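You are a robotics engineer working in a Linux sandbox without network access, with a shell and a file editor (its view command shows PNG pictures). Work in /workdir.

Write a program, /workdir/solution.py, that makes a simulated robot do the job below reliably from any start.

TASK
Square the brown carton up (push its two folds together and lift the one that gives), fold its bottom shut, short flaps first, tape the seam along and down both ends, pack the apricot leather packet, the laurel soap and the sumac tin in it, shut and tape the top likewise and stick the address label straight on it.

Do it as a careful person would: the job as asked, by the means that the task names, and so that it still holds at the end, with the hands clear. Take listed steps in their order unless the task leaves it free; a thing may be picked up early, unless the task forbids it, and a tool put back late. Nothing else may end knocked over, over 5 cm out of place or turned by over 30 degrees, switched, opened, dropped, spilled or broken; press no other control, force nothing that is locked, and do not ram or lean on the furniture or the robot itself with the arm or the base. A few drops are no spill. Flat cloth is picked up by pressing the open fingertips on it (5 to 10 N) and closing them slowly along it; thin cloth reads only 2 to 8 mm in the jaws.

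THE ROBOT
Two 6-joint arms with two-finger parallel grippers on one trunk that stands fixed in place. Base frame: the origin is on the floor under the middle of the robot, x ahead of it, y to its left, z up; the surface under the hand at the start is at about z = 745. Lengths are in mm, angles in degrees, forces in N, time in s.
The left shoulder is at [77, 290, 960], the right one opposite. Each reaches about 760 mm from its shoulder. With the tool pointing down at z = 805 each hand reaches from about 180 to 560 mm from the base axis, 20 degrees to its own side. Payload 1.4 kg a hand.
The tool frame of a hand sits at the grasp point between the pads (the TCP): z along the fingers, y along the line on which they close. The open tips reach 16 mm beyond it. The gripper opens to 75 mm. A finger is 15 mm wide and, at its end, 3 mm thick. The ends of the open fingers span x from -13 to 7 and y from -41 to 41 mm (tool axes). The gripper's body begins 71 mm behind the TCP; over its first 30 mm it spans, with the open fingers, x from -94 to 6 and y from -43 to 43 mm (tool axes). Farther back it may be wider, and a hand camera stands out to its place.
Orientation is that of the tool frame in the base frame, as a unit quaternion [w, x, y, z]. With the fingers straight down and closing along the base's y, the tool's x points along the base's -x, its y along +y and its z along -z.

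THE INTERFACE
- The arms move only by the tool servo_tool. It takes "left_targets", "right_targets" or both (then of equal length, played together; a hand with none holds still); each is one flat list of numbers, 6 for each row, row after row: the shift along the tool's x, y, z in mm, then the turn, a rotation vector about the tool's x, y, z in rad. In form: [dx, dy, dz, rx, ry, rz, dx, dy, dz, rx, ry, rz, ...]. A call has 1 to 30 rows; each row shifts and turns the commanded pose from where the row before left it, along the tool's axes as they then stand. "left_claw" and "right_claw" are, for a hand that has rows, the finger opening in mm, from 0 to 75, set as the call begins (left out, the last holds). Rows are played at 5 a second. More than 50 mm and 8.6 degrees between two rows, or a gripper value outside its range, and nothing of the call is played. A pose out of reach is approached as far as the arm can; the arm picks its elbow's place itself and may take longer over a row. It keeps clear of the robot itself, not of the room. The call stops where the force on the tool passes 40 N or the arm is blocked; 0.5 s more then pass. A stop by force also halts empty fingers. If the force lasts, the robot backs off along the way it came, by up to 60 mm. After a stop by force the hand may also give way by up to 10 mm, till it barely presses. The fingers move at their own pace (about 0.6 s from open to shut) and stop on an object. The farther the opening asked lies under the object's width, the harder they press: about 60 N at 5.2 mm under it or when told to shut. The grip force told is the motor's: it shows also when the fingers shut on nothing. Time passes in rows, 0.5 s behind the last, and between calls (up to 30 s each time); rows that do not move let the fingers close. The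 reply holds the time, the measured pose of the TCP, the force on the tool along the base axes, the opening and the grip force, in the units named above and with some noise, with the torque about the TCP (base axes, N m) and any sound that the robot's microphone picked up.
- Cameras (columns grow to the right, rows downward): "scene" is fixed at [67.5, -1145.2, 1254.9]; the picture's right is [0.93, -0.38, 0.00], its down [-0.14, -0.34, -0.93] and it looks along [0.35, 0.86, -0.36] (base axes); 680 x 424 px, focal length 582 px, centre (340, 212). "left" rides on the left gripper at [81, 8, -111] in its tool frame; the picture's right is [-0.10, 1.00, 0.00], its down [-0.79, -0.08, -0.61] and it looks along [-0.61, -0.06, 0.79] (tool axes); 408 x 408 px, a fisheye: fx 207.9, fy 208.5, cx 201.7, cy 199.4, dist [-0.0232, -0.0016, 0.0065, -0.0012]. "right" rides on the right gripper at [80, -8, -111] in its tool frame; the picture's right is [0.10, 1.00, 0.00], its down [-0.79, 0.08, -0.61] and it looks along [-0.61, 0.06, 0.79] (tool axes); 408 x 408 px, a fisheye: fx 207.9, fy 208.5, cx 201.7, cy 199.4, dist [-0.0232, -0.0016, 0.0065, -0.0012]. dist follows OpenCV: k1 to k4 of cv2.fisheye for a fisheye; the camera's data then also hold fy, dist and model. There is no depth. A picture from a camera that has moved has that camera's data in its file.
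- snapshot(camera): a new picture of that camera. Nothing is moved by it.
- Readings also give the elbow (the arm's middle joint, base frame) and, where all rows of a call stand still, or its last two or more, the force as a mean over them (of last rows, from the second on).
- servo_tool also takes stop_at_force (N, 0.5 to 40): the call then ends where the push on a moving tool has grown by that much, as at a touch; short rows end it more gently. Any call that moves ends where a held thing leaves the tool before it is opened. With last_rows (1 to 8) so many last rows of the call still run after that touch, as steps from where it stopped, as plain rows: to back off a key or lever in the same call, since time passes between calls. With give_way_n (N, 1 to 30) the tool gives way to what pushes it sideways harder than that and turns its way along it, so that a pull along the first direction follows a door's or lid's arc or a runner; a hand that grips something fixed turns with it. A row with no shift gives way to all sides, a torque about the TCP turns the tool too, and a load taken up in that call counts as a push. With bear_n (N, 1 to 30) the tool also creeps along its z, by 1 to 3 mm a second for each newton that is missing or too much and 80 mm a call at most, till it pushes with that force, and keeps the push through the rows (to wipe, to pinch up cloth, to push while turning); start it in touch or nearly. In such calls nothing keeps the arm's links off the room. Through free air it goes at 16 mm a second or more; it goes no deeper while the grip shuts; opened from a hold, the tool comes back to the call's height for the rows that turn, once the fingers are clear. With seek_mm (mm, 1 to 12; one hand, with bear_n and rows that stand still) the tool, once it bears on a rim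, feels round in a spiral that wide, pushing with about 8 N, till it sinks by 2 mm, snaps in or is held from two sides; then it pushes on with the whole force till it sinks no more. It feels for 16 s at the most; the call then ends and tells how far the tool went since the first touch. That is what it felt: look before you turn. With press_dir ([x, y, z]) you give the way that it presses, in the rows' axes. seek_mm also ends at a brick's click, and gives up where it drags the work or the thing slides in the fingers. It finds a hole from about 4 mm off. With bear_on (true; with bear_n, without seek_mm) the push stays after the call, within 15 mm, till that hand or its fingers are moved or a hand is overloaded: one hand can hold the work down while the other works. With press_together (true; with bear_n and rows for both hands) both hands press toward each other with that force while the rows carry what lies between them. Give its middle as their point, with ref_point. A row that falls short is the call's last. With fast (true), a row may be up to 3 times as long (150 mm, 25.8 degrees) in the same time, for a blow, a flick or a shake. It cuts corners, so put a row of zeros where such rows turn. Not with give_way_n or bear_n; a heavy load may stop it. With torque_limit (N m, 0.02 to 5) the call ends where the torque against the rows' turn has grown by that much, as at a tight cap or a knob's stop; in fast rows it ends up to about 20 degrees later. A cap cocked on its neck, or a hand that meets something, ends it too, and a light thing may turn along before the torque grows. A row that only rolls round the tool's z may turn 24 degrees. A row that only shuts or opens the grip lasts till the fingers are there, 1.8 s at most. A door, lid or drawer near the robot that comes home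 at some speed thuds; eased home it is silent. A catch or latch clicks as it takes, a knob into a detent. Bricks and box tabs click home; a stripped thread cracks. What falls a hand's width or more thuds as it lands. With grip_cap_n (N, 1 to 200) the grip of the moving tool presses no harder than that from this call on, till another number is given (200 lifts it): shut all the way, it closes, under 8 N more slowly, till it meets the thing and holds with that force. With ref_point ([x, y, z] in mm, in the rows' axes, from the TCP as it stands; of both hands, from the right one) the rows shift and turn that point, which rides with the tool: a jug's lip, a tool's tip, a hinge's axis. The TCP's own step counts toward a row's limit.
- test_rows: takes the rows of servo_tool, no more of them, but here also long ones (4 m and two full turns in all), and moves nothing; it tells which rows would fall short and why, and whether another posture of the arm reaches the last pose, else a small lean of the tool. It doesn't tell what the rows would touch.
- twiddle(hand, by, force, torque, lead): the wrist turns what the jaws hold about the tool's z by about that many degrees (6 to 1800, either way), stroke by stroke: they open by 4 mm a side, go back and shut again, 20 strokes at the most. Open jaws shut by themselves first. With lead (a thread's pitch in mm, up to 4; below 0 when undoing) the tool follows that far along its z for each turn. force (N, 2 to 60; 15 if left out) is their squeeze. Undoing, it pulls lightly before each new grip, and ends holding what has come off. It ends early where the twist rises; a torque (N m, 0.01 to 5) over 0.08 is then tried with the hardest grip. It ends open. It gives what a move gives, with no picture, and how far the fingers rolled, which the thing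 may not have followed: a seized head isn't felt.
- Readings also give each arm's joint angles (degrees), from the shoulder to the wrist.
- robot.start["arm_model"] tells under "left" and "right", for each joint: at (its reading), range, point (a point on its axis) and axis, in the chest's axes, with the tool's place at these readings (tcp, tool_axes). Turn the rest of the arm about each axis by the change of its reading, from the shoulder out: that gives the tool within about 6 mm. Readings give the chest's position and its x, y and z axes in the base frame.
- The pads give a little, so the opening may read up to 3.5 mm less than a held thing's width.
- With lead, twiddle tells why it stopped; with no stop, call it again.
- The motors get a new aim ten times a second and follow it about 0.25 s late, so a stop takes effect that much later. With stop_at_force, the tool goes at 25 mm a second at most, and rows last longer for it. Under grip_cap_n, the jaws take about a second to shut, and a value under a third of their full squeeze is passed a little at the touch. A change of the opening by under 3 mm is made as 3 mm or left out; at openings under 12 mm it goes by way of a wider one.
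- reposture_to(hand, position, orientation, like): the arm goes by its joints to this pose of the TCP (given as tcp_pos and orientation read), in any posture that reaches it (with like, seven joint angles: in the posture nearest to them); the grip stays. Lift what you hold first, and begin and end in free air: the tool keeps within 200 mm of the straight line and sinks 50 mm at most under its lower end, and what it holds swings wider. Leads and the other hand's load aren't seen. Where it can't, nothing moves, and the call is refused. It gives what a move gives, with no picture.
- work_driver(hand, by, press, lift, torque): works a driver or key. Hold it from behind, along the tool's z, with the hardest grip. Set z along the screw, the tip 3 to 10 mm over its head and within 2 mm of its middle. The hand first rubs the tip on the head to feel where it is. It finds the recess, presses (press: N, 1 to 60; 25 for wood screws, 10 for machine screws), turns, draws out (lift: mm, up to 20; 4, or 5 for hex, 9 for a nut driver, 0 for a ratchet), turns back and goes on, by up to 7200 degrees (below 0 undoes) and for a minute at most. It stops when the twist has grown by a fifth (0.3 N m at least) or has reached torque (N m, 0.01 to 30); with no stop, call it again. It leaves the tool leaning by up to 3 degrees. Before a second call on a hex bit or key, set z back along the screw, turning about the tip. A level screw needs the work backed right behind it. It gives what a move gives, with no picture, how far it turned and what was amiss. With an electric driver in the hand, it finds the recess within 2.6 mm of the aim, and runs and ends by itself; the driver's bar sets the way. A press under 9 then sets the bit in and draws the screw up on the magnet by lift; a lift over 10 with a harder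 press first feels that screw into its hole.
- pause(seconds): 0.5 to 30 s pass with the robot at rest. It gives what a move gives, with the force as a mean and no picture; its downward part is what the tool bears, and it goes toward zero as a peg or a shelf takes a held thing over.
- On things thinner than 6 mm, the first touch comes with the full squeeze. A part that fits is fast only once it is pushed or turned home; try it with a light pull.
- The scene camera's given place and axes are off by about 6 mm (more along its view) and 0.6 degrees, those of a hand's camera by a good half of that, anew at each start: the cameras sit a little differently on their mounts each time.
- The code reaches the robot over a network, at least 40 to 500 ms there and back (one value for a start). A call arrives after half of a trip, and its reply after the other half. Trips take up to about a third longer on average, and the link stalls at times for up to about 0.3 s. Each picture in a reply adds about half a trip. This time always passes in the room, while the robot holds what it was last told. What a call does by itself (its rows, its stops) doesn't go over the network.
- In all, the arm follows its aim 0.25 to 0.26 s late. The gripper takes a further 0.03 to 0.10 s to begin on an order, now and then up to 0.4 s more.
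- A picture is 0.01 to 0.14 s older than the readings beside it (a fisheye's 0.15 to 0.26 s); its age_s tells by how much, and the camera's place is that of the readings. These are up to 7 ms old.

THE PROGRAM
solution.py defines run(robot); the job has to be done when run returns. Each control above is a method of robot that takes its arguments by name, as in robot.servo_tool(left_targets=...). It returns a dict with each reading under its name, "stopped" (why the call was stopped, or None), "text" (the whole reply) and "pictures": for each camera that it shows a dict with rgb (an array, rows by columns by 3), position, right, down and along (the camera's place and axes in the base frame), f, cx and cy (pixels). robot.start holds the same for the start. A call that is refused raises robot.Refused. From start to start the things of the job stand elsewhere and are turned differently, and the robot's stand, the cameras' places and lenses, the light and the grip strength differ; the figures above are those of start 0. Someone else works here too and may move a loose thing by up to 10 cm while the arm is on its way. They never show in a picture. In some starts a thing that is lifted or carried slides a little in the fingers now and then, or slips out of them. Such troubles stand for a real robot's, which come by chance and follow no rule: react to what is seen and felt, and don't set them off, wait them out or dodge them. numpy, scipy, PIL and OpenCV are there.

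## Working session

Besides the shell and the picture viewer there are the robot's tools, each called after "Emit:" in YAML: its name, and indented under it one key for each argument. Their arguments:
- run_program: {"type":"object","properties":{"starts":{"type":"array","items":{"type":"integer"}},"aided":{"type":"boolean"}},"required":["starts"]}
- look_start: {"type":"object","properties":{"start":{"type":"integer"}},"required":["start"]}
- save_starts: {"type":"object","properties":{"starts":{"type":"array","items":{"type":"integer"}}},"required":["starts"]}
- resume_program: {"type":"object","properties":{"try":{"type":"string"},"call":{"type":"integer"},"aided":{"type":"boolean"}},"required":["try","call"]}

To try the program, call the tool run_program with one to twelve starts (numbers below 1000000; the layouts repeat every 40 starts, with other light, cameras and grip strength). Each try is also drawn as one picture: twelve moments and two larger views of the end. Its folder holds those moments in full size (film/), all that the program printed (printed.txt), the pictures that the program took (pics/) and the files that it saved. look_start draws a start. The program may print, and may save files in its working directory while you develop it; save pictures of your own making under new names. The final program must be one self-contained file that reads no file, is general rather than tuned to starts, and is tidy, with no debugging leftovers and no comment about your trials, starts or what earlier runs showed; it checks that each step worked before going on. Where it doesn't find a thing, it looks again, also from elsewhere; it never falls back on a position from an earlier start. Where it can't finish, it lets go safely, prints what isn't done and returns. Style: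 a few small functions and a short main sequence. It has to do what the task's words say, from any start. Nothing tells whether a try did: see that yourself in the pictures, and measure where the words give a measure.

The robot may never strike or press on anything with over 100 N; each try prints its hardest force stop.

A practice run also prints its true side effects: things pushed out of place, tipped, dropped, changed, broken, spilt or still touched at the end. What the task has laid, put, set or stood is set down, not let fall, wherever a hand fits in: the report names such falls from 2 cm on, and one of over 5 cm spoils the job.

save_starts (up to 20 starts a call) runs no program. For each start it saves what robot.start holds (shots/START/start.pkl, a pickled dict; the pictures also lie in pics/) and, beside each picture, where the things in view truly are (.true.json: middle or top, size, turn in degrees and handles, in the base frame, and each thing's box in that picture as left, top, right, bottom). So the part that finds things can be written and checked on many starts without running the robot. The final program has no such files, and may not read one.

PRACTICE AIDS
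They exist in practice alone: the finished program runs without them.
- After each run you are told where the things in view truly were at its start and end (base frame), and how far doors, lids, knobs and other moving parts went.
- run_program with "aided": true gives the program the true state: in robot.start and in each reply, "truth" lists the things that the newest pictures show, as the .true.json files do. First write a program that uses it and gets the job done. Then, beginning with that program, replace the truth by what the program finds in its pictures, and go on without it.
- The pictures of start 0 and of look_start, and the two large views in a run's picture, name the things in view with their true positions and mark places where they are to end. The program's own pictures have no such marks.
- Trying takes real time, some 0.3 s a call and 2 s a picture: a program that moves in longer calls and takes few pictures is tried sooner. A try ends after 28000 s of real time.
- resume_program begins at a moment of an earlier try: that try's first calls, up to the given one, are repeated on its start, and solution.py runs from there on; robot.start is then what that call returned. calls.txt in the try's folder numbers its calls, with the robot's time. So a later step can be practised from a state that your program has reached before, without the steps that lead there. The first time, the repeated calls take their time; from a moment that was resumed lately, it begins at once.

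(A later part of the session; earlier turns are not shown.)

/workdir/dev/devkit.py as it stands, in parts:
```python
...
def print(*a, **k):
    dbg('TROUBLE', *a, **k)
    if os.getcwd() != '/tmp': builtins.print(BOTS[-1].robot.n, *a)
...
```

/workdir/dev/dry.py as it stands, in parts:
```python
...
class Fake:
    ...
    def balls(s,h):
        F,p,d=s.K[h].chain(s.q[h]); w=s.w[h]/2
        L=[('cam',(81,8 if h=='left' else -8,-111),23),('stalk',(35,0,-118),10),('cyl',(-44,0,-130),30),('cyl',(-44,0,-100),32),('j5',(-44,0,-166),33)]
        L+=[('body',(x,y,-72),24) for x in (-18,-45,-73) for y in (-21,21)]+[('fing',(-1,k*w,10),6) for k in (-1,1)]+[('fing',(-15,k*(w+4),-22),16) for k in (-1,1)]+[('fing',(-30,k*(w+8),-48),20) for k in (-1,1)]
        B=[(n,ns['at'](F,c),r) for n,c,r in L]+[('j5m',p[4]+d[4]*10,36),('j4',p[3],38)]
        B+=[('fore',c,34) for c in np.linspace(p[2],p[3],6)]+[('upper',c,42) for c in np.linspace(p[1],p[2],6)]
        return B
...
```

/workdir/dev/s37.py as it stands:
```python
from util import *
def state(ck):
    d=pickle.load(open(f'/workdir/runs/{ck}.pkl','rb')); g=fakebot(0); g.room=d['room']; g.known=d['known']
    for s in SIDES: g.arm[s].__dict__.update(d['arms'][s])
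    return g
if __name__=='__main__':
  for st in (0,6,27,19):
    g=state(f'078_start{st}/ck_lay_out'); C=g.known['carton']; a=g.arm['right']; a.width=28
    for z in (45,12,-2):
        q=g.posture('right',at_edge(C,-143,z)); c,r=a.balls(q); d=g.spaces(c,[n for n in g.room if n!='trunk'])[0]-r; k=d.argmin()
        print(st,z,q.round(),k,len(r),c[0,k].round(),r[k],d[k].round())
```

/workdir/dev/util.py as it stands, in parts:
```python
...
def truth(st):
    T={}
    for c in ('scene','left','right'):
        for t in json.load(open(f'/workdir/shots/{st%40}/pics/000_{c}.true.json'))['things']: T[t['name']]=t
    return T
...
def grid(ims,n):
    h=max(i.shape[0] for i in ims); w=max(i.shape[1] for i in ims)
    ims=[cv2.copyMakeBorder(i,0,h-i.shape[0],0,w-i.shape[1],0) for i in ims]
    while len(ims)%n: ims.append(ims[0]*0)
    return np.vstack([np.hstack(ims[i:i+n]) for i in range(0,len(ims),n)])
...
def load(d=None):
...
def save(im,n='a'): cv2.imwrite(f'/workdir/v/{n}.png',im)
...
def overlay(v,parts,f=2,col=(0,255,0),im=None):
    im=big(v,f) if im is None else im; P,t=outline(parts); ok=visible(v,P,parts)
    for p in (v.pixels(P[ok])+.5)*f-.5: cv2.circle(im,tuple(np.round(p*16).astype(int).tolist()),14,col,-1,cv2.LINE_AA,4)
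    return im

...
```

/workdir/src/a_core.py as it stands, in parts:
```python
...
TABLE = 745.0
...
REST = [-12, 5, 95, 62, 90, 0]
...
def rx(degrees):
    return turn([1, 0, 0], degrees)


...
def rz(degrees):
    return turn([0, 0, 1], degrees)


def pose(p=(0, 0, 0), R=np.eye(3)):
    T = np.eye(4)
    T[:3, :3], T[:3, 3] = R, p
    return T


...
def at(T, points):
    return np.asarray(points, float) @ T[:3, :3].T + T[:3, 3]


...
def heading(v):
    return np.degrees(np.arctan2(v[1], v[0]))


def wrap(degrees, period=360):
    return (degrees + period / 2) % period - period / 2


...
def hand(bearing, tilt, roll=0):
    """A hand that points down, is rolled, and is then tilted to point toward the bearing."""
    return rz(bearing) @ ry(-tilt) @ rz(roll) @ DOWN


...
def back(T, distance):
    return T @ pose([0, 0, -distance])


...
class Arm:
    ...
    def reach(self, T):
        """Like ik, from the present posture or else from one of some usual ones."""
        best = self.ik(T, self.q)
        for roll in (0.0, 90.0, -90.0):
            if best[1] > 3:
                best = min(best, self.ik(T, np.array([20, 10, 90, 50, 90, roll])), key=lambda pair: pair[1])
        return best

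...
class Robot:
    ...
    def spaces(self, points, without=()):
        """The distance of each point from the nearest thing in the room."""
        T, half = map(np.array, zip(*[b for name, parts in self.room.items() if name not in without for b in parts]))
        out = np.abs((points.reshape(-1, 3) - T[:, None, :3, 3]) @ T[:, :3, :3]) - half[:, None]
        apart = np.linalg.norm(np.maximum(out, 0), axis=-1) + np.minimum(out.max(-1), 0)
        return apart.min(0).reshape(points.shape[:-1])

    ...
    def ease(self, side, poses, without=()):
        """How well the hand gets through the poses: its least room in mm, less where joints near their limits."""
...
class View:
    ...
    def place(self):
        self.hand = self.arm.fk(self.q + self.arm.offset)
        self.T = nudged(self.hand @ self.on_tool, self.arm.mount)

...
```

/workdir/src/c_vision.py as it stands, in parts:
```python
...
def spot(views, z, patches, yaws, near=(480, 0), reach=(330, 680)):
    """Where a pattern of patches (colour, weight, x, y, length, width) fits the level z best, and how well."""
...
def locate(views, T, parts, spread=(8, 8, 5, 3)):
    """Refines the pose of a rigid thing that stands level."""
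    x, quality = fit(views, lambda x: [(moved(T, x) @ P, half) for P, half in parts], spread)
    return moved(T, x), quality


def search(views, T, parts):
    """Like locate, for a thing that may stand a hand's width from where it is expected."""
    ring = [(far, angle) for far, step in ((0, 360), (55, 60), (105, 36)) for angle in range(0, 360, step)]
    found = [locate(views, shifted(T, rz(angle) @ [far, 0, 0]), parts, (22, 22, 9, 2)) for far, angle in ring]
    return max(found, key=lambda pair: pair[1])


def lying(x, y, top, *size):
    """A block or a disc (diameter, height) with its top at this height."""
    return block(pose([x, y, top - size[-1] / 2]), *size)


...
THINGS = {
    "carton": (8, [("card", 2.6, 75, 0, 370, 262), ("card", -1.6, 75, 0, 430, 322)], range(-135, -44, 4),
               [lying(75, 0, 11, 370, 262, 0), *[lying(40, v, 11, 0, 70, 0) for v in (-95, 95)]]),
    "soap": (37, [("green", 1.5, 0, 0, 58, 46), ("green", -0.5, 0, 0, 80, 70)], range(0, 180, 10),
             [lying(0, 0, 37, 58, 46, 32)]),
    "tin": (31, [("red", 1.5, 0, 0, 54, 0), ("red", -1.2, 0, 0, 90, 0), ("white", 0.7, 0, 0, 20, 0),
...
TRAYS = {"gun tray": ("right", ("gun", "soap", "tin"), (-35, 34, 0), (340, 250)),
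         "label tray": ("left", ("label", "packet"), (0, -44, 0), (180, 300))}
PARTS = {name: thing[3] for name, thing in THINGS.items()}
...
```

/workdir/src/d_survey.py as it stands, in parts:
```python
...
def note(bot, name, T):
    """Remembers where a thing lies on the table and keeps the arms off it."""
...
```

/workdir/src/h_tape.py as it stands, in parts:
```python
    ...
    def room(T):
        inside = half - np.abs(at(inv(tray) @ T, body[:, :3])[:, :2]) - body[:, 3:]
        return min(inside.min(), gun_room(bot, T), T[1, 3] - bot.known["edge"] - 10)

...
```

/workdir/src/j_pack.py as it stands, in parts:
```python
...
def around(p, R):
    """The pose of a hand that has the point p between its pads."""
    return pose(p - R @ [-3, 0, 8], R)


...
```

```bash
cd /workdir; sed -n '/checkpoint 11_/,/checkpoint 14_/p' runs/087_start22/dev.txt | cut -c1-420; echo; sed -n '/checkpoint 11_/,/TROUBLE/p' runs/087_start155/dev.txt | cut -c1-220;  grep -A3 TROUBLE runs/087_start155/dev.txt | head -8 | cut -c1-200
```

```text
checkpoint 11_set_upright at call 399
399  l [ 365.    7. 1033.] e[-0. -0.  0.] a1 P[-0.3  0.4  0.5] w34 r [ 345. -121. 1032.] e[ 1. -0. -1.] a0 P[ 0.1  0.3 -0.2] w67
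     Bt2 C[ 457 -146  802]y-166t90
packet [489.2 362.3 740.1] 135.0 1.16 0.57
packet [489.2 362.2 737. ] 136.0 1.13 0.59
416 gripped l [486. 363. 768.] e[-1. -1. -2.] a0 P[0.1 0.2 0.3] w50 r [ 380. -367. 1003.] e[0. 1. 1.] a0 P[ 0.6 -0.2 -1.7] w67
     acket[493 356 760]y135t0 e gun[ 420 -485  779]y-9t0
421 in l [ 441. -101.  781.] e[-0.  1. -2.] a0 P[-0.1  0.4  0.9] w50 r [ 380. -368. 1004.] e[0. 1. 1.] a0 P[ 0.7 -0.3 -2. ] w67
     Lb92 Rb92 acket[ 445 -108  773]y-166t18
packet inside 0.65 [  0.8 -35.4 -55.3]
soap [ 383.3 -347.6  742.7] 86.0 1.16 0.68
soap [ 381.8 -345.7  737.8] 86.0 1.23 0.73
440 gripped l [ 378.  366. 1003.] e[-2. -2.  0.] a0 P[-0.   0.3  0.7] w61 r [ 380. -348.  770.] e[-1.  1.  0.] a0 P[ 0.1 -0.2 -0.6] w46
      soap[ 378 -350  766]y-94t0 Rb90 acket[ 446 -109  762]y-165t0
444 in l [ 378.  366. 1003.] e[-2. -2.  0.] a0 P[-0.   0.2  0.7] w61 r [426. -41. 789.] e[4. 1. 6.] a1 P[-0.4  0.3 -1.4] w46
      soap[426 -44 785]y-166t15 Lb90 Rt-0
soap inside 1.21 [  3.   34.4 -55.3]
tin [ 481.1 -360.   741. ] 0.0 1.26 0.63
tin [ 485.9 -362.   739.6] 0.0 0.95 0.58
466 gripped l [ 377.  367. 1003.] e[-3. -1.  0.] a0 P[-0.   0.2  0.9] w61 r [ 481. -359.  769.] e[ 2. -0.  2.] a1 P[-0.6  0.1  0.6] w53
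      soap[436 -36 767]y-163t4 c tin[ 480 -363  763]y-99t0 e gun[ 421 -485  779]y-9t0
  call 467 STOP stopped in row 4 (right hand): the held thing left the tool; the commanded pose is now the measured one
TROUBLE what the right hand held has slipped out
tin inside 0.02 [  9.  -66.6 -55.3]
tin [ 462.2 -351.3  739.6] 0.0 1.25 0.6
tin [ 467.4 -352.6  739.7] 0.0 0.99 0.59
486 gripped l [ 377.  367. 1003.] e[0. 0. 0.] a0 P[0. 0. 0.] w61 r [ 470. -350.  772.] e[ 9. -1.  5.] a2 P[-0.8  0.2  0. ] w53
     c tin[ 464 -352  763]y-101t0
490 in l [ 377.  367. 1003.] e[0. 0. 0.] a0 P[0. 0. 0.] w61 r [491. -26. 778.] e[ 8. -0. -2.] a2 P[-2.5 -1.   1.6] w52
      soap[431 -32 765]y-168t0 Bt1 C[ 468 -140  802]y-166t90 Lt-32 acket[ 460 -102  762]y-166t0 c tin[488 -30 771]y-63t8
tin inside 0.84 [ 31.1  31.  -55.3]
box [0.437]
checkpoint 12_pack at call 505
505  l [ 382.  368. 1001.] e[ 2.  0. -2.] a0 P[-0.3  0.1  0.3] w61 r [ 341. -122. 1028.] e[-2. -3. -1.] a0 P[ 0.4  0.7 -0.7] w60
      soap[404 -39 765]y-164t0 C[ 448 -145  802]y-163t90 Rt22 acket[ 438 -109  762]y-163t0 c tin[462 -34 765]y-60t0
11:-26/-16 26:-51/-10 41:-49/3 56:-41/10 71:-28/9 86:-17/-5 101:-13/-8 116:-6/-8 131:-8/-5 146:-8/-3 161:-8/-2 166:-8/-2 166:-6/2 530 free l [507. -63. 804.] e[-1. -5.  2.] a1 P[ 0.7 -0.  -0.5] w2 r [473. -72. 899.] e[ 0.  1. -1.] a0 P[ 0.  0. -0.] w0
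      soap[402 -41 765]y-162t0 Bt0 C[ 447 -146  803]y-162t90 Rt9 acket[ 436 -110  762]y-162t0 c tin[459 -35 765]y-60t0
19:-7/-3 34:-7/-1 49:-4/-3 64:-3/-5 79:-4/-6 94:-4/-6 109:-6/-4 124:1/5 139:-1/4 154:-5/4 158:-1/3 158:-2/3 558 free l [340. -82. 802.] e[-0.  2. -4.] a0 P[-0.   0.1  0.4] w3 r [367. -77. 904.] e[ 1. -1. -1.] a0 P[-0.   0.4 -0.9] w0
      soap[401 -37 764]y-162t0 Bt-8 C[ 445 -145  802]y-163t90 Rt96 acket[ 436 -106  762]y-162t0 c tin[458 -30 765]y-59t0
box [0.472, 0.436, 0.443]
checkpoint 13_fold_short at call 571
571  l [ 353.   10. 1030.] e[-1.  0.  1.] a1 P[ 0.1  0.1 -0.6] w34 r [ 333. -121. 1027.] e[ 1.  0. -3.] a0 P[-0.9 -0.8  1.7] w0
     Bt-1 C[ 445 -145  802]y-162t90 acket[ 436 -105  762]y-162t0 c tin[458 -29 765]y-59t0
11:4/-6 25:4/-6 39:2/-6 54:2/-8 69:-2/-9 84:-4/-11 90:1/-12 90:1/-11 591 free l [422. -86. 864.] e[-3.  1. -1.] a1 P[0.1 0.3 0.5] w3 r [419. -99. 952.] e[ 0. -0.  1.] a0 P[ 0.2  0.6 -0.5] w50
      soap[401 -35 764]y-162t0 Bt0 C[ 445 -142  802]y-162t90 Ft54 acket[ 436 -103  762]y-162t0 c tin[458 -27 765]y-59t0
11:3/-6 26:2/-6 41:2/-7 56:0/-9 71:-3/-10 86:-2/-12 90:1/-12 90:1/-12 612 free l [398. -41. 949.] e[ 0.  2. -2.] a0 P[-0.5  0.3  0.7] w50 r [ 446. -145.  848.] e[0. 1. 0.] a0 P[-0.3 -0.3  0.7] w70
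     Bt53 C[ 445 -143  802]y-162t90 Ft52 c tin[458 -28 765]y-59t0
box [0.506, 0.395, 0.462]
checkpoint 14_fold_long at call 622

checkpoint 11_set_upright at call 452
452  l [ 366.   10. 1035.] e[1. 2. 2.] a1 P[-1.   0.5  1.3] w34 r [ 344. -122. 1031.] e[-0. -1. -2.] a0 P[-0.4 -0.3  0.7] w67
     Bt2 C[ 469 -139  802]y-165t90
packet [438.  433.2 740.6] 129.0 1.18 0.54
packet [444.1 426.  737.4] 129.0 0.82 0.64
TROUBLE pack: the left hand has no room to work
TROUBLE pack: the left hand has no room to work
['pack', 'pack_item', 'pick', 'grip_for', 'choose']
462 trouble l [383. 450. 856.] e[ 1. -0. -1.] a0 P[-0.4  0.1  0.8] w74 r [ 379. -369.  999.] e[-0. -1. -2.] a0 P[-0.4  0.3  1.5] w67
box [0.469]
--
TROUBLE pack: the left hand has no room to work
['pack', 'pack_item', 'pick', 'grip_for', 'choose']
485 trouble l [455. 421. 882.] e[-1. -0. -3.] a1 P[0.3 0.1 1.3] w74 r [ 380. -369.  999.] e[ 0. -1. -2.] a0 P[-0.3  0.1  1.1] w67
```

```bash
cd /workdir/dev; cat > s42.py <<'E'
from s37 import *
g=state('087_start155/ck_11_set_upright'); g.arm['right'].q=np.array(REST,float); a=g.arm['left']; a.width=75
print({k:(v[:3,3].round(),heading(v[:3,0]).round()) for k,v in g.known.items() if k in ('packet','label','label tray')}, g.known['edge'], g.room['wall'][0][0][:3,3], g.room['stand'][0][0][:3,3])
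for p in ([438,433.2],[444,426]):
  T=note(g,'packet',pose([*p,745],rz(129)))
  for slant, askew, tilt, about in itertools.product((0,), (0, 18, -18), (0, 10, 20, 30), (0,180)):
    grip = around(at(T, [0, 0, 17 + abs(slant) / 2]), T[:3, :3] @ rz(about + askew) @ rx(slant) @ hand(0, tilt))
    way=[grip, back(grip, 50), back(grip, 100)]; e=g.ease('left',way,('packet',*TRAYS,'table'))
    q,miss=a.reach(grip); c,r=a.balls(q); D={n:(g.spaces(c,[m for m in g.room if m!=n])[0]-r).min().round() for n in g.room if n not in ('packet','table',*TRAYS)}
    print(slant,askew,tilt,about,round(e),q.round(),round(miss),{k:v for k,v in D.items() if v<25})
E
python3 s42.py | cut -c1-200 | head -30; cd ..; python3 - <<'E'
import re,glob
out=[]
for f in sorted(glob.glob('/workdir/runs/08[4-7]_*/dev.txt')):
    for l in open(f):
        m=re.findall(r'(-?\d+):(-?\d+)/(-?\d+)',l)
        if len(m)>4: out.append((min(int(k[1]) for k in m),f.split('/')[-2],max(int(k[0]) for k in m)))
print(len(out),sorted(out)[:16])
E
sed -n '1,/checkpoint 2_/p' runs/087_start141/dev.txt | cut -c1-220 | sed -n 14,70p
```

```text
{'packet': (array([435., 432., 745.]), np.float64(129.0)), 'label': (array([540., 516., 745.]), np.float64(131.0)), 'label tray': (array([577., 548., 745.]), np.float64(129.0))} -424 [ 400.  811. 1000
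0 0 0 0 -24 [-25.  40. 101.  38.  90. 104.] 0 {'label': np.float64(-24.0)}
0 0 0 180 -24 [-14.  45.  92.  43.  90. -65.] 0 {'label': np.float64(-24.0)}
0 0 10 0 -24 [-21.  42.  97.  44.  99. 108.] 0 {'label': np.float64(-24.0)}
0 0 10 180 -24 [-18.  41.  98.  37.  81. -69.] 0 {'label': np.float64(-24.0)}
0 0 20 0 -45 [-17.  45.  92.  51. 108. 114.] 0 {'label': np.float64(-24.0)}
0 0 20 180 -24 [-22.  39. 102.  33.  71. -72.] 0 {'label': np.float64(-24.0)}
0 0 30 0 -58 [-13.  50.  84.  60. 117. 114.] 18 {'label': np.float64(-21.0)}
0 0 30 180 -24 [-27.  39. 105.  29.  61. -76.] 0 {'label': np.float64(-24.0)}
0 18 0 0 -69 [-24.  38. 105.  37.  90. 114.] 29 {'label': np.float64(-16.0)}
0 18 0 180 -26 [-15.  47.  89.  44.  90. -48.] 0 {'label': np.float64(-26.0)}
0 18 10 0 -84 [-21.  42.  97.  47.  98. 114.] 44 {'label': np.float64(-17.0)}
0 18 10 180 -23 [-18.  41.  98.  34.  82. -51.] 0 {'label': np.float64(-23.0)}
0 18 20 0 -101 [-17.  47.  87.  58. 105. 114.] 61 {'label': np.float64(-17.0)}
0 18 20 180 -20 [-22.  37. 106.  25.  74. -53.] 0 {'label': np.float64(-20.0)}
0 18 30 0 -120 [-14.  54.  76.  71. 112. 114.] 80 {'label': np.float64(-17.0)}
0 18 30 180 -18 [-26.  35. 113.  15.  65. -55.] 0 {'label': np.float64(-18.0)}
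0 -18 0 0 -25 [-25.  42.  97.  40.  90.  86.] 0 {'label': np.float64(-25.0)}
0 -18 0 180 -17 [-14.  43.  97.  41.  90. -83.] 0 {'label': np.float64(-17.0)}
0 -18 10 0 -22 [-21.  42.  98.  41. 100.  90.] 0 {'label': np.float64(-22.0)}
0 -18 10 180 -21 [-18.  42.  98.  40.  80. -87.] 0 {'label': np.float64(-21.0)}
0 -18 20 0 -19 [-16.  42.  96.  43. 110.  95.] 0 {'label': np.float64(-19.0)}
0 -18 20 180 -24 [-22.  42.  97.  41.  70. -92.] 0 {'label': np.float64(-24.0)}
0 -18 30 0 -16 [-12.  45.  94.  47. 120. 100.] 0 {'label': np.float64(-16.0)}
0 -18 30 180 -27 [-27.  44.  96.  44.  60. -97.] 0 {'label': np.float64(-27.0)}
0 0 0 0 -24 [-24.  41. 101.  39.  90. 105.] 0 {'label': np.float64(-24.0)}
0 0 0 180 -23 [-13.  46.  91.  43.  90. -64.] 0 {'label': np.float64(-23.0)}
0 0 10 0 -24 [-20.  42.  96.  45.  99. 110.] 0 {'label': np.float64(-24.0)}
0 0 10 180 -24 [-17.  42.  97.  37.  81. -68.] 0 {'label': np.float64(-24.0)}
0 0 20 0 -49 [-15.  46.  90.  52. 108. 114.] 2 {'label': np.float64(-23.0)}
308 [(-51, '087_start22', 166), (-24, '084_start7', 90), (-23, '084_start14', 90), (-23, '086_start115', 90), (-22, '084_start37', 90), (-22, '085_start79', 90), (-21, '086_start117', 90), (-21, '086_start90', 90), (-21, '087_start17', 90), (-21, '087_start80', 90), (-20, '084_start0', 90), (-20, '084_start12', 90), (-20, '084_start14', 166), (-20, '084_start7', 166), (-20, '086_start15', 90), (-20, '086_start89', 90)]
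rim [-87.    3.2  21. ] [-0.  -0.4 -0.9]
68 rim l [604. 463. 769.] e[2. 3. 3.] a1 P[-0.3 -0.4 -1.2] w4 r [ 379. -370. 1001.] e[-1. -1. -1.] a1 P[-0.   0.5  0.4] w20
      soap[ 523 -398  766]y94t0 aflet[809  84 878]y-88t0
  call 70 STOP stopped in row 15 (left hand): the held thing left the tool; the commanded pose is now the measured one
TROUBLE make_room: what the left hand held has slipped out
['make_room', 'bring_tray', 'drag_tray', 'move', 'play', '<genexpr>', '_spy_send', 'send']
71 trouble l [513. 455. 771.] e[0. 0. 0.] a0 P[0. 0. 0.] w0 r [ 379. -370. 1001.] e[0. 0. 0.] a0 P[0. 0. 0.] w20
     acket[633 543 760]y92t0 eeder[463 536 787]y92t0 label[495 537 825]y92t0
gun tray [ 442.8 -316.5  738.9] 180.0 0.69
label tray [444.8 538.2 745.7] 92.0 0.46
rim [-87.   0.  21.] [ 0.  0. -1.]
  call 98 STOP stopped in row 2 (left hand): the force on the tool passed its limit at 44 N (the readings are from after the stop); the commanded pose is now the measured one
TROUBLE make_room: a hand has met something
['make_room', 'bring_tray', 'drag_tray', 'settle', 'move', 'play', '<genexpr>', '_spy_send', 'send']
99 trouble l [449. 463. 842.] e[0. 0. 0.] a0 P[0. 0. 0.] w18 r [ 380. -369. 1004.] e[0. 0. 0.] a0 P[0. 0. 0.] w0
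     C[485 212 747]y-115t0
gun tray [ 442.7 -316.3  739.7] 180.0 0.65
label tray [536.5 535.8 743.2] 92.0 0.5
rim [ 87.  -62.   19.2] [ 0.  -0.6 -0.8]
127 rim l [595. 626. 763.] e[-1.  1. -1.] a0 P[ 0.7  0.2 -1.8] w4 r [ 379. -370. 1003.] e[-1. -2.  0.] a0 P[ 0.4  0.3 -0.8] w0
     label[496 537 825]y92t0
130 slid l [483. 652. 766.] e[9. 8. 1.] a3 P[-5.6 -1.3  1.7] w4 r [ 379. -370. 1003.] e[-1. -2.  0.] a0 P[ 0.4  0.3 -0.8] w0
     acket[544 576 760]y107t0 eeder[380 527 787]y107t0 label[412 536 825]y107t0
132 slid l [474. 651. 766.] e[ 9. 15.  3.] a5 P[-5.5 -1.9  1. ] w5 r [ 379. -370. 1003.] e[-1. -2.  0.] a0 P[ 0.4  0.3 -0.8] w0
     acket[534 575 760]y107t0 eeder[371 525 787]y107t0 label[403 534 825]y107t0
label tray [441.3 546.  745.8] 106.0 0.62
checkpoint 1_make_room at call 139
139  l [384. 523. 935.] e[-3. -1. -0.] a0 P[ 0.  -0.1  1.1] w21 r [ 379. -370. 1003.] e[-1. -2.  0.] a0 P[ 0.4  0.3 -0.7] w0
     label[402 534 825]y107t0
gun [ 407.3 -282.5  750.7] 180.0 1.34 0.61
grip [-77.  -27.5  28. ] [ 1. -0.  0.] 75.78974538607245
153 turned l [ 380.  366. 1002.] e[-0. -1. -0.] a0 P[-0.2  0.2  0.3] w21 r [ 321. -389.  834.] e[-2. -1. -0.] a1 P[ 0.1 -0.1 -0.3] w22
     e gun[ 360 -238  833]y-79t2
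gun [ 359.4 -275.1  750.5] -80.0 1.45 0.63
grip [-92.4 -27.5  26.7] [-0.9  0.   0.3] 18.06411865880297
170 turned l [ 379.  366. 1002.] e[-1. -2. -0.] a0 P[-0.2  0.3  0.5] w21 r [ 564. -345.  833.] e[-2.  1. -1.] a0 P[ 0.5 -0.1 -0.7] w22
      soap[ 524 -400  766]y93t0 c tin[ 424 -401  763]y89t0 e gun[ 441 -293  830]y1t1
gun [ 463.4 -285.3  747.5] 0.0 1.41 0.59
checkpoint 2_rack_gun at call 179
```

```bash
cd /workdir; sed -n 1,94p src/c_vision.py; cat src/k_label.py
```

```text
# ---------------------------------------------------------------- finding things

def shades(view):
    """Redness, yellowness and brightness of each pixel, against the table's."""
    logs = np.log(cv2.GaussianBlur(view.rgb, (0, 0), 0.6).astype(np.float32) + 8)
    return (logs @ [[1, 0, 1 / 3], [-1, 1, 1 / 3], [0, -1, 1 / 3]] - view.arm.tint).astype(np.float32)


def plan_view(views, T, xs, ys):
    """The shades of the level plane T as seen from above: at each place the median of the five steepest views."""
    grid = at(T, np.dstack([*np.meshgrid(xs, ys, indexing="ij"), np.zeros((len(xs), len(ys)))]))
    layers, slants = [], []
    for view in views:
        uv, ray = view.pixels(grid).astype(np.float32), view.T[:3, 3] - grid
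        seen = cv2.remap(view.clear(), uv, None, cv2.INTER_NEAREST) > 0
        layers.append(np.where(seen[..., None], cv2.remap(shades(view), uv, None, cv2.INTER_LINEAR), np.inf))
        slants.append(np.where(seen, np.hypot(ray[..., 0], ray[..., 1]) / ray[..., 2], np.inf))
    layers = np.sort(np.take_along_axis(np.array(layers), np.argsort(slants, axis=0)[:5, ..., None], 0), axis=0)
    middle = np.isfinite(layers).sum(0, keepdims=True) // 2
    return np.nan_to_num(np.take_along_axis(layers, middle, 0)[0], posinf=-1)


def colours(plan):
    """How well each place of a plan view fits each colour, from 0 to 1."""
    red, yellow, light = np.moveaxis(plan, -1, 0)

    def every(*excess):
        return np.clip(0.5 + 5 * np.min(excess, axis=0), 0, 1)

    return {"red": every(red - 0.35, 0.1 - yellow), "green": every(-0.18 - red, yellow + 0.1),
            "orange": every(red - 0.05, yellow - 0.2), "white": every(light - 0.4, -0.15 - yellow),
            "black": every(-0.1 - red, -0.2 - yellow, 0.05 - light, light + 0.99),
            "wood": every(red + 0.12, yellow + 0.18),
            "card": every(light / 2 - 1.5 * red + 0.04, 0.55 - light, red + 0.2, 0.2 - np.abs(yellow))}


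def spot(views, z, patches, yaws, near=(480, 0), reach=(330, 680)):
    """Where a pattern of patches (colour, weight, x, y, length, width) fits the level z best, and how well."""
    xs, ys = (np.arange(c - r, c + r, 4.0) for c, r in zip(near, reach))
    maps = colours(plan_view(views, pose(z * UP), xs, ys))
    size = int(max(np.hypot(abs(x) + a / 2, abs(y) + (b or a) / 2) for _, _, x, y, a, b in patches) / 4) + 1
    cells = 4.0 * (np.indices((2 * size + 1,) * 2).transpose(1, 2, 0) - size)
    best = (-1, None)
    for yaw in yaws:
        score = 0
        for colour, weight, x, y, a, b in patches:
            off = np.abs(cells @ rz(yaw)[:2, :2] - [x, y])
            inside = (off <= [a / 2, b / 2]).all(-1) if b else np.linalg.norm(off, axis=-1) <= a / 2
            score += weight * cv2.filter2D(maps[colour], -1, inside / inside.sum(), borderType=cv2.BORDER_CONSTANT)
        i, j = np.unravel_index(score.argmax(), score.shape)
        if score[i, j] > best[0]:
            best = score[i, j], pose([xs[i], ys[j], TABLE], rz(yaw))
    return best


def outline(parts):
    """Points along the edges of blocks and of discs (which have two sizes only), and the edges' directions."""
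    points, ways = [], []
    for T, half in parts:
        if len(half) == 2:
            turns = np.linspace(0, 2 * np.pi, int(half[0] * 0.6) + 8, endpoint=False)
            way = np.column_stack([-np.sin(turns), np.cos(turns), 0 * turns])
            local = np.column_stack([half[0] * np.cos(turns), half[0] * np.sin(turns), half[1] + 0 * turns])
        else:
            rows = [(np.roll([s, b, c], k) * half, np.eye(3)[k]) for k in range(3)
                    for s in np.linspace(-1, 1, int(half[k] / 7) + 2)[1:-1]
                    for b in ((-1, 1) if half[k - 2] > 2 else (1,)) for c in ((-1, 1) if half[k - 1] > 2 else (1,))]
            local, way = map(np.array, zip(*rows))
        points.append(at(T, local))
        ways.append(way @ T[:3, :3].T)
    return np.vstack(points), np.vstack(ways)


def visible(view, points, parts):
    """Which points the view shows, with the parts in the way."""
    uv = np.clip(view.pixels(points).round().astype(int), 0, np.array(view.rgb.shape[1::-1]) - 1)
    seen = cv2.erode(view.clear(), np.ones((7, 7), np.uint8), borderValue=0)[uv[:, 1], uv[:, 0]] > 0
    for T, half in parts:
        half = np.maximum(np.r_[[0.75 * half[0]] * 2, half[1]] if len(half) == 2 else half - 0.7, 0.01)
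        eye, ends = at(inv(T), view.T[:3, 3]), at(inv(T), points)
        hits = np.sort((np.array([-half, half])[:, None] - eye) / (ends - eye + 1e-9), axis=0)
        seen &= ~((hits[0].max(1) < hits[1].min(1)) & (hits[0].max(1) < 0.995))
    return seen


def edge_profiles(view, parts, points, ways, spread):
    """For each seen point: the edge strength across its edge, and how the model's numbers move it along that."""
    seen = visible(view, points[0], parts)
    uv = view.pixels(points[:, seen])
    along = view.pixels(points[0, seen] + ways[seen]) - uv[0]
    along /= np.linalg.norm(along, axis=1, keepdims=True) + 1e-9
    across = along[:, ::-1] * [1, -1]


# ---------------------------------------------------------------- the label

SHEET = [lying(0, 0, 0, 62, 100, 0)]
# The pinches that let the left hand lay the label along the seam: the hand's angle to the label's length, and its roll.
PINCHES = [(-65, -90), (80, 90), (-80, -90), (-45, -90), (65, 90), (95, 90), (-40, 90), (-20, -90), (0, -90),
           (110, 90), (-92, -90), (122, 90), (-101, -90)]


def dipped(T, angle):
    """The pose of a level hand, one finger above the other, with its fingers pointing down by the angle."""
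    return tip(at(T, [-1, 0, 16]), turn(np.cross(UP, T[:3, 2]), angle) @ T[:3, :3])


def take_label(bot):
    """Pinches the corner of the label's free end and peels it off."""
    def ways():
        for dip, (about, roll) in itertools.product((15, 25, 35, 45, 55), PINCHES):
            corner = [np.clip(about / 3, -14, 14), np.interp(abs(about), [20, 45], [-34, -38]), 0]
            grip = dipped(tip(at(L, corner), L[:3, :3] @ hand(90 + about, 90, roll)), dip)
            way_in = unit(L[:3, 1] * 1.5 + grip[:3, 2] * [1, 1, 0] * (abs(about) < 100))
            yield [shifted(grip, -32 * way_in), grip, shifted(grip, L[:3, :3] @ [0, -25, 65])]

    bot.go("right", REST)
    see(bot, "left", "label")
    L = bot.known["label"] @ pose([0, 0, 78])
    bot.grip("left", 48)
    bot.room["label"] = [block(L @ pose([0, 37, -36]), 120, 110, 75)]
    before, grip, after = bot.choose("left", ways(), enough=8)
    dbg("grip", (inv(L) @ grip)[:3, 2].round(2))
    bot.go("left", before)
    bot.settle("left", before)
    bot.move(left=grip, speed=30, hold=2)
    snap(bot, "in", ("left",))
    if np.linalg.norm(error(bot.arm["left"])) > 9:
        raise Trouble("the fingers do not get round the label")
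    bot.grip("left", 0, 6)
    bot.move(left=after, speed=25)
    held = bot.known["held"] = inv(tip(at(grip, [-1, 0, 16]), axes(grip[:3, 2] * [1, 1, 0], grip[:3, 0]))) @ L
    bot.arm["left"].carry("label", load=[(*at(held, [x, y, 0]), 18) for x in (-17, 17) for y in (-35, 0, 35)])
    snap(bot, "peeled", ("left",))


def whiteness(views, T):
    """How much of a label at T looks white in the best of the views."""
    plans = [plan_view([view], T, range(-24, 25, 4), range(-40, 41, 4)) for view in views]
    return colours(np.array(plans))["white"].mean((1, 2)).max()


def lay_label(bot):
    """Holds the label over the left flap, sees with the other camera how it lies, and lowers it square to the seam."""
    def hands(dip):
        B = bot.known["box"]
        T = max((B @ pose([0, 39, 60], rz(about)) @ inv(held) for about in (90, -90)),
                key=lambda T: T[:3, 2] @ B[:3, :2] @ [0.4, -1])
        rise = 80 * rz(heading(T[:3, 2])) @ [1 - np.cos(np.radians(dip)), 0, np.sin(np.radians(dip))]
        return [shifted(dipped(T, dip), by) for by in (rise + 30 * UP, rise, 12 * UP)]

    left, held = bot.arm["left"], bot.known["held"]
    load, left.load = left.load, []
    way = bot.choose("left", map(hands, (16, 22, 30, 10)), enough=5, least=-5)
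    dip = np.degrees(np.arcsin(-way[0][2, 2]))
    left.load = load
    bot.go("left", way[0])
    left.load = []
    bot.settle("left", way[0])
    views = [peek(bot, "right", at(bot.known["box"], [0, 20, 60]), 230, rolls) for rolls in ((50, 30), (-50, -30))]
    B, quality = locate(views, bot.known["box"], faces(np.eye(4), SHUT, SHUT, bot.known["corner"]))
    note_box(bot, B, SHUT)
    seen, sure = locate(views, left.true() @ held, SHEET, (6, 6, 5, 6))
    dbg("dip", dip, quality, sure, "white", whiteness(views, seen))
    if whiteness(views, seen) < 0.3:
        left.carry()
        raise Trouble("the label is not in the hand")
    off = inv(left.true() @ held) @ seen
    held = held @ pose([off[0, 3], 0, 0], rz(heading(off[:3, 0])))
    way = hands(dip)
    bot.settle("left", way[0])
    bot.move(left=way[1], speed=25, hold=1)
    bot.move(left=shifted(way[2], -12 * UP), speed=15, hold=2)
    snap(bot, "down", ("right",))
    return at(inv(B), at(way[2], [-1, 0, 16]))


def on_label(bot, x, z, turns=(20, 20, -20)):
    B = bot.known["box"]
    return tip(at(B, [x, 39, z]), B[:3, :3] @ hand(*turns), x=4)


def hand_over(bot, x):
    """Presses the label down at its free end, and takes the left hand off the other."""
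    left, right = bot.arm["left"], bot.arm["right"]
    bot.grip("right", 0)
    above, down = bot.choose("right", ([on_label(bot, x, z, (bearing, tilt, roll)) for z in (100, 60)]
                                       for tilt in (20, 32, 44) for bearing in (20, 55, 90) for roll in (0, -45, 45)),
                             ("carton",), enough=25)
    bot.go("right", above)
    right.carry(contact=(4, 0, 16))
    bot.move(right=down, speed=30)
    bot.move(right=down, right_push=-6 * UP, hold=2)
    bot.grip("left", 10)
    left.carry()
    out = left.goal[:3, 3] - 35 * unit(left.goal[:3, 2] * [1, 1, 0])
    ways = ([pose(out, rz(swing) @ left.goal[:3, :3])] for swing in (0, 12, -12, 24))
    bot.move(left=bot.choose("left", ways, ("carton",), enough=5, least=-50), speed=20)
    snap(bot, "out", ("scene", "right"))
    bot.move(right=down, right_push=0 * UP, hold=1)
    bot.move(right=above, speed=40)
    bot.move(left=bot.choose("left", ([shifted(left.goal, [x, 0, 25])] for x in (0, -15, -30)), enough=3, least=-50))


def smooth_label(bot, x):
    """Strokes the label flat from the end that is stuck."""
    way = np.sign(x)
    bot.meet(REST, on_label(bot, x, 95), (None, 36))
    bot.move(right=on_label(bot, x, 60), speed=30)
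    bot.move(right=on_label(bot, x, 59), right_push=-6 * UP, hold=1)
    for width, xs in ((36, (-48,)), (50, (48,)), (14, (-48, 48))):
        bot.move(right=[on_label(bot, x * way, 59) for x in xs], right_claw=width, speed=35)
    bot.move(right=on_label(bot, 48 * way, 62), right_push=0 * UP, hold=1)
    bot.move(right=on_label(bot, 48 * way, 110))
    bot.arm["right"].carry()


def see_label(bot):
    """Where the label sticks, in the carton's frame, or None."""
    views, B = see_box(bot), bot.known["box"]
    L = locate(views, B @ pose([0, 39, 59], rz(90)), SHEET, (8, 8, 5, 1))[0]
    dbg("label", at(inv(B), L[:3, 3]), heading((inv(B) @ L)[:3, 0]), whiteness(views, L))
    return inv(B) @ L if whiteness(views, L) > 0.45 else None


def stick_label(bot):
    if bot.arm["left"].thing == "label" or not bot.tries or see_label(bot) is None:
        if bot.arm["left"].thing != "label":
            take_label(bot)
        bot.known["free end"] = -30 * np.sign(lay_label(bot)[0])
        hand_over(bot, bot.known["free end"])
    smooth_label(bot, bot.known["free end"])
    L = see_label(bot)
    if L is None:
        raise Trouble("the label is not on the carton")
    if abs(wrap(heading(L[:3, 1]), 180)) > 8:
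        print("Not done: the label does not sit straight")
```

```bash
cd /workdir/dev; cat > s59.py <<'E'
from util import *
import sys
for d in sys.argv[1:]:
    try: V,arms,_=load(d)
    except Exception as e: continue
    H=[v for v in V if v.arm][:24]
    for v in H: v.place()
    T0=truth(int(d.split('start')[1]))['address label']
    z,patches,yaws,parts=THINGS['label']
    s,T=spot(H,TABLE+z,patches,yaws); out=[]
    for f in (0,180):
        s2,T2=spot(H,TABLE+z,patches,[heading(T[:3,0])+f+k for k in (-6,0,6)],near=T[:2,3],reach=(30,30))
        T3,q=locate(H,T2,parts); out.append(f"{wrap(heading(T3[:3,0])-T0['yaw']):.0f}: s{s2:.2f} q{q:.2f}")
    print(d,*out,sep='  |  ',flush=True)
E
ls ../runs | grep "^08[67]" > /tmp/l.txt; cat /tmp/l.txt | OMP_NUM_THREADS=1 xargs -P2 -n6 python3 s59.py
```

```text
086_start101  |  -2: s0.36 q0.52  |  180: s0.36 q0.32
086_start40  |  -1: s0.45 q0.57  |  178: s0.45 q0.36
086_start106  |  2: s0.41 q0.53  |  -179: s0.41 q0.38
086_start48  |  1: s0.45 q0.56  |  -177: s0.45 q0.35
086_start115  |  -0: s0.36 q0.50  |  178: s0.37 q0.32
086_start52  |  1: s0.42 q0.52  |  -180: s0.42 q0.38
086_start117  |  0: s0.40 q0.51  |  179: s0.40 q0.34
086_start89  |  -0: s0.41 q0.51  |  177: s0.41 q0.36
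086_start15  |  -1: s0.44 q0.58  |  178: s0.44 q0.38
086_start90  |  -0: s0.41 q0.48  |  -180: s0.41 q0.35
086_start20  |  1: s0.41 q0.55  |  -180: s0.41 q0.39
086_start91  |  -2: s0.41 q0.52  |  -178: s0.41 q0.32
087_start129  |  -0: s0.41 q0.51  |  177: s0.41 q0.36
087_start17  |  1: s0.39 q0.51  |  -179: s0.39 q0.36
087_start131  |  -2: s0.45 q0.52  |  -178: s0.45 q0.31
087_start22  |  0: s0.39 q0.54  |  -180: s0.39 q0.38
087_start141  |  -2: s0.44 q0.53  |  178: s0.44 q0.33
087_start24  |  -0: s0.40 q0.54  |  180: s0.40 q0.38
087_start146  |  2: s0.40 q0.55  |  -179: s0.40 q0.37
087_start88  |  1: s0.44 q0.56  |  -178: s0.44 q0.35
087_start155  |  179: s0.42 q0.32  |  -0: s0.42 q0.49
087_start92  |  1: s0.41 q0.55  |  -179: s0.41 q0.39
087_start157  |  0: s0.38 q0.52  |  179: s0.38 q0.34
```

```bash
cd /workdir; sed -n '/checkpoint 19_/,$p' runs/087_start141/dev.txt | cut -c1-200 | sed -n 10,50p; cd dev; python3 - <<'E'
from util import *
V,_,_=load('087_start141'); T=pose([540,538,745],rz(92))
vs=[v for v in V if 76<=v.n<=92 and v.name=='left']; print([v.n for v in vs])
feeder=[lying(0, 81, 79.5, 120, 110, 75)]
T0=pose([580,545,745],rz(102)); ims=[]
for v in V: 
    if v.arm: v.place()
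for parts in (PARTS['label tray'],PARTS['label tray']+feeder):
    T,q=search(vs,T0,parts); T2,q2=locate(vs,T,PARTS['label tray'],(5,5,2,3)); print(T[:3,3],heading(T[:3,0]),q,T2[:3,3],q2)
    ims+=[overlay(v,[(T@P,h) for P,h in parts],1.) for v in vs]
vs=[v for v in V if 985<=v.n<=1030 and v.name=='left']; print([v.n for v in vs])
for k in range(0,len(vs)-1,2):
  for parts in (PARTS['label tray'],PARTS['label tray']+feeder):
    T,q=search(vs[k:k+2],pose([441,546,745],rz(106)),parts); T2,q2=locate(vs[k:k+2],T,PARTS['label tray'],(5,5,2,3)); print(T[:3,3],heading(T[:3,0]),q,T2[:3,3],q2)
    ims+=[overlay(v,[(T@P,h) for P,h in parts],1.) for v in vs[k:k+2]]
save(grid(ims[:8],4))
E
```

```text
     e gun[ 461 -159  779]y-180t0
gun tray [ 441.1 -201.5  739.6] 173.0 0.7
label tray [440.8 546.5 745.8] 106.0 0.61
rim [-87.    3.2  21. ] [ 0.  -0.4 -0.9]
TROUBLE return_trays: the label tray's rim is not between the fingers
['return_trays', 'bring_tray', 'drag_tray']
1002 trouble l [465. 462. 774.] e[3. 0. 8.] a1 P[ 1.3  0.5 -4.9] w0 r [ 381. -370. 1000.] e[ 1. -2. -3.] a1 P[-0.2  0.3  0.6] w21
box [0.438]
gun tray [ 440.8 -201.7  739.8] 173.0 0.66
label tray [441.  546.7 745.8] 106.0 0.61
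rim [-87.    3.2  21. ] [ 0.  -0.4 -0.9]
TROUBLE return_trays: the label tray's rim is not between the fingers
['return_trays', 'bring_tray', 'drag_tray']
1036 trouble l [465. 463. 774.] e[2. 1. 8.] a0 P[ 1.9  0.6 -6. ] w0 r [ 379. -369. 1002.] e[-1. -1. -1.] a1 P[0.  0.4 0.2] w40
box [0.442, 0.442]
gun tray [ 441.  -202.   739.7] 173.0 0.7
label tray [441.3 546.7 746.1] 106.0 0.61
rim [-87.    3.2  21. ] [ 0.  -0.4 -0.9]
1068 rim l [467. 466. 771.] e[4. 3. 5.] a1 P[ 0.5 -0.2 -3.2] w4 r [ 378. -369. 1002.] e[-2. -1. -1.] a1 P[0.2 0.4 0.3] w40
1071 slid l [560. 463. 767.] e[-42.   3.   1.] a10 P[ 9.4  0.3 -3.6] w4 r [ 378. -369. 1002.] e[-2. -1. -1.] a1 P[0.2 0.4 0.3] w40
     eeder[462 527 787]y107t0
1073 slid l [607. 458. 765.] e[-36.   4.  -7.] a9 P[ 8.9  0.3 -2.7] w4 r [ 378. -369. 1002.] e[-2. -1. -1.] a1 P[0.2 0.4 0.3] w40
     eeder[514 528 787]y104t0
label tray [588.3 544.3 743.9] 103.0 0.55
checkpoint 20_return_trays at call 1080
1080  l [499. 502. 916.] e[-2. -2.  1.] a0 P[ 0.4  0.4 -0.5] w20 r [ 378. -369. 1002.] e[-2. -1. -1.] a1 P[0.2 0.4 0.3] w40
TROUBLE Done.
view score 1.07 [ 60.  12. 141. -39. 113.  10.]
view score 0.35 [  26.   73.   25.   58.   19. -102.]
view score 1.07 [ 45.  33.  80.  41. 120.  98.]
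[{'name': 'address label', 'centre': [423.0, 106.0, 860.0], 'size': [62.0, 100.0, 0.0], 'yaw': -79.0, 'tilt': 0, 'foot_top_z': [859.0, 860.0]}]
[89, 91]
[535.5 541.7 748. ] 91.65555144237761 0.4606434740757786 [535.5 541.7 748. ] 0.4610077530435638
[465.  539.8 748.2] 91.54013852974919 0.4556350031163605 [466.1 539.8 748.2] 0.4658834101490802
[993, 995, 1014, 1016, 1027, 1029]
[440.8 546.4 745.6] 106.21777917978466 0.6075243166238147 [440.8 546.4 745.7] 0.6075516002904318
[440.3 546.4 744.1] 106.20431601631914 0.5834041186073664 [440.2 546.  733.6] 0.6620797904585102
[441.6 546.1 742.5] 105.67547858864609 0.44456622696977216 [442.6 549.3 738.9] 0.467658645018356
[441.  546.1 742.8] 105.23004757977435 0.5122840894766674 [442.8 549.2 739. ] 0.46700388049258007
[441.  546.7 745.7] 106.33454634252756 0.6113803075330855 [441.  546.7 745.8] 0.6121233593379113
[440.5 546.7 744.2] 106.33479754676304 0.5916407852777288 [441.1 546.8 745.9] 0.6140480315133044
```

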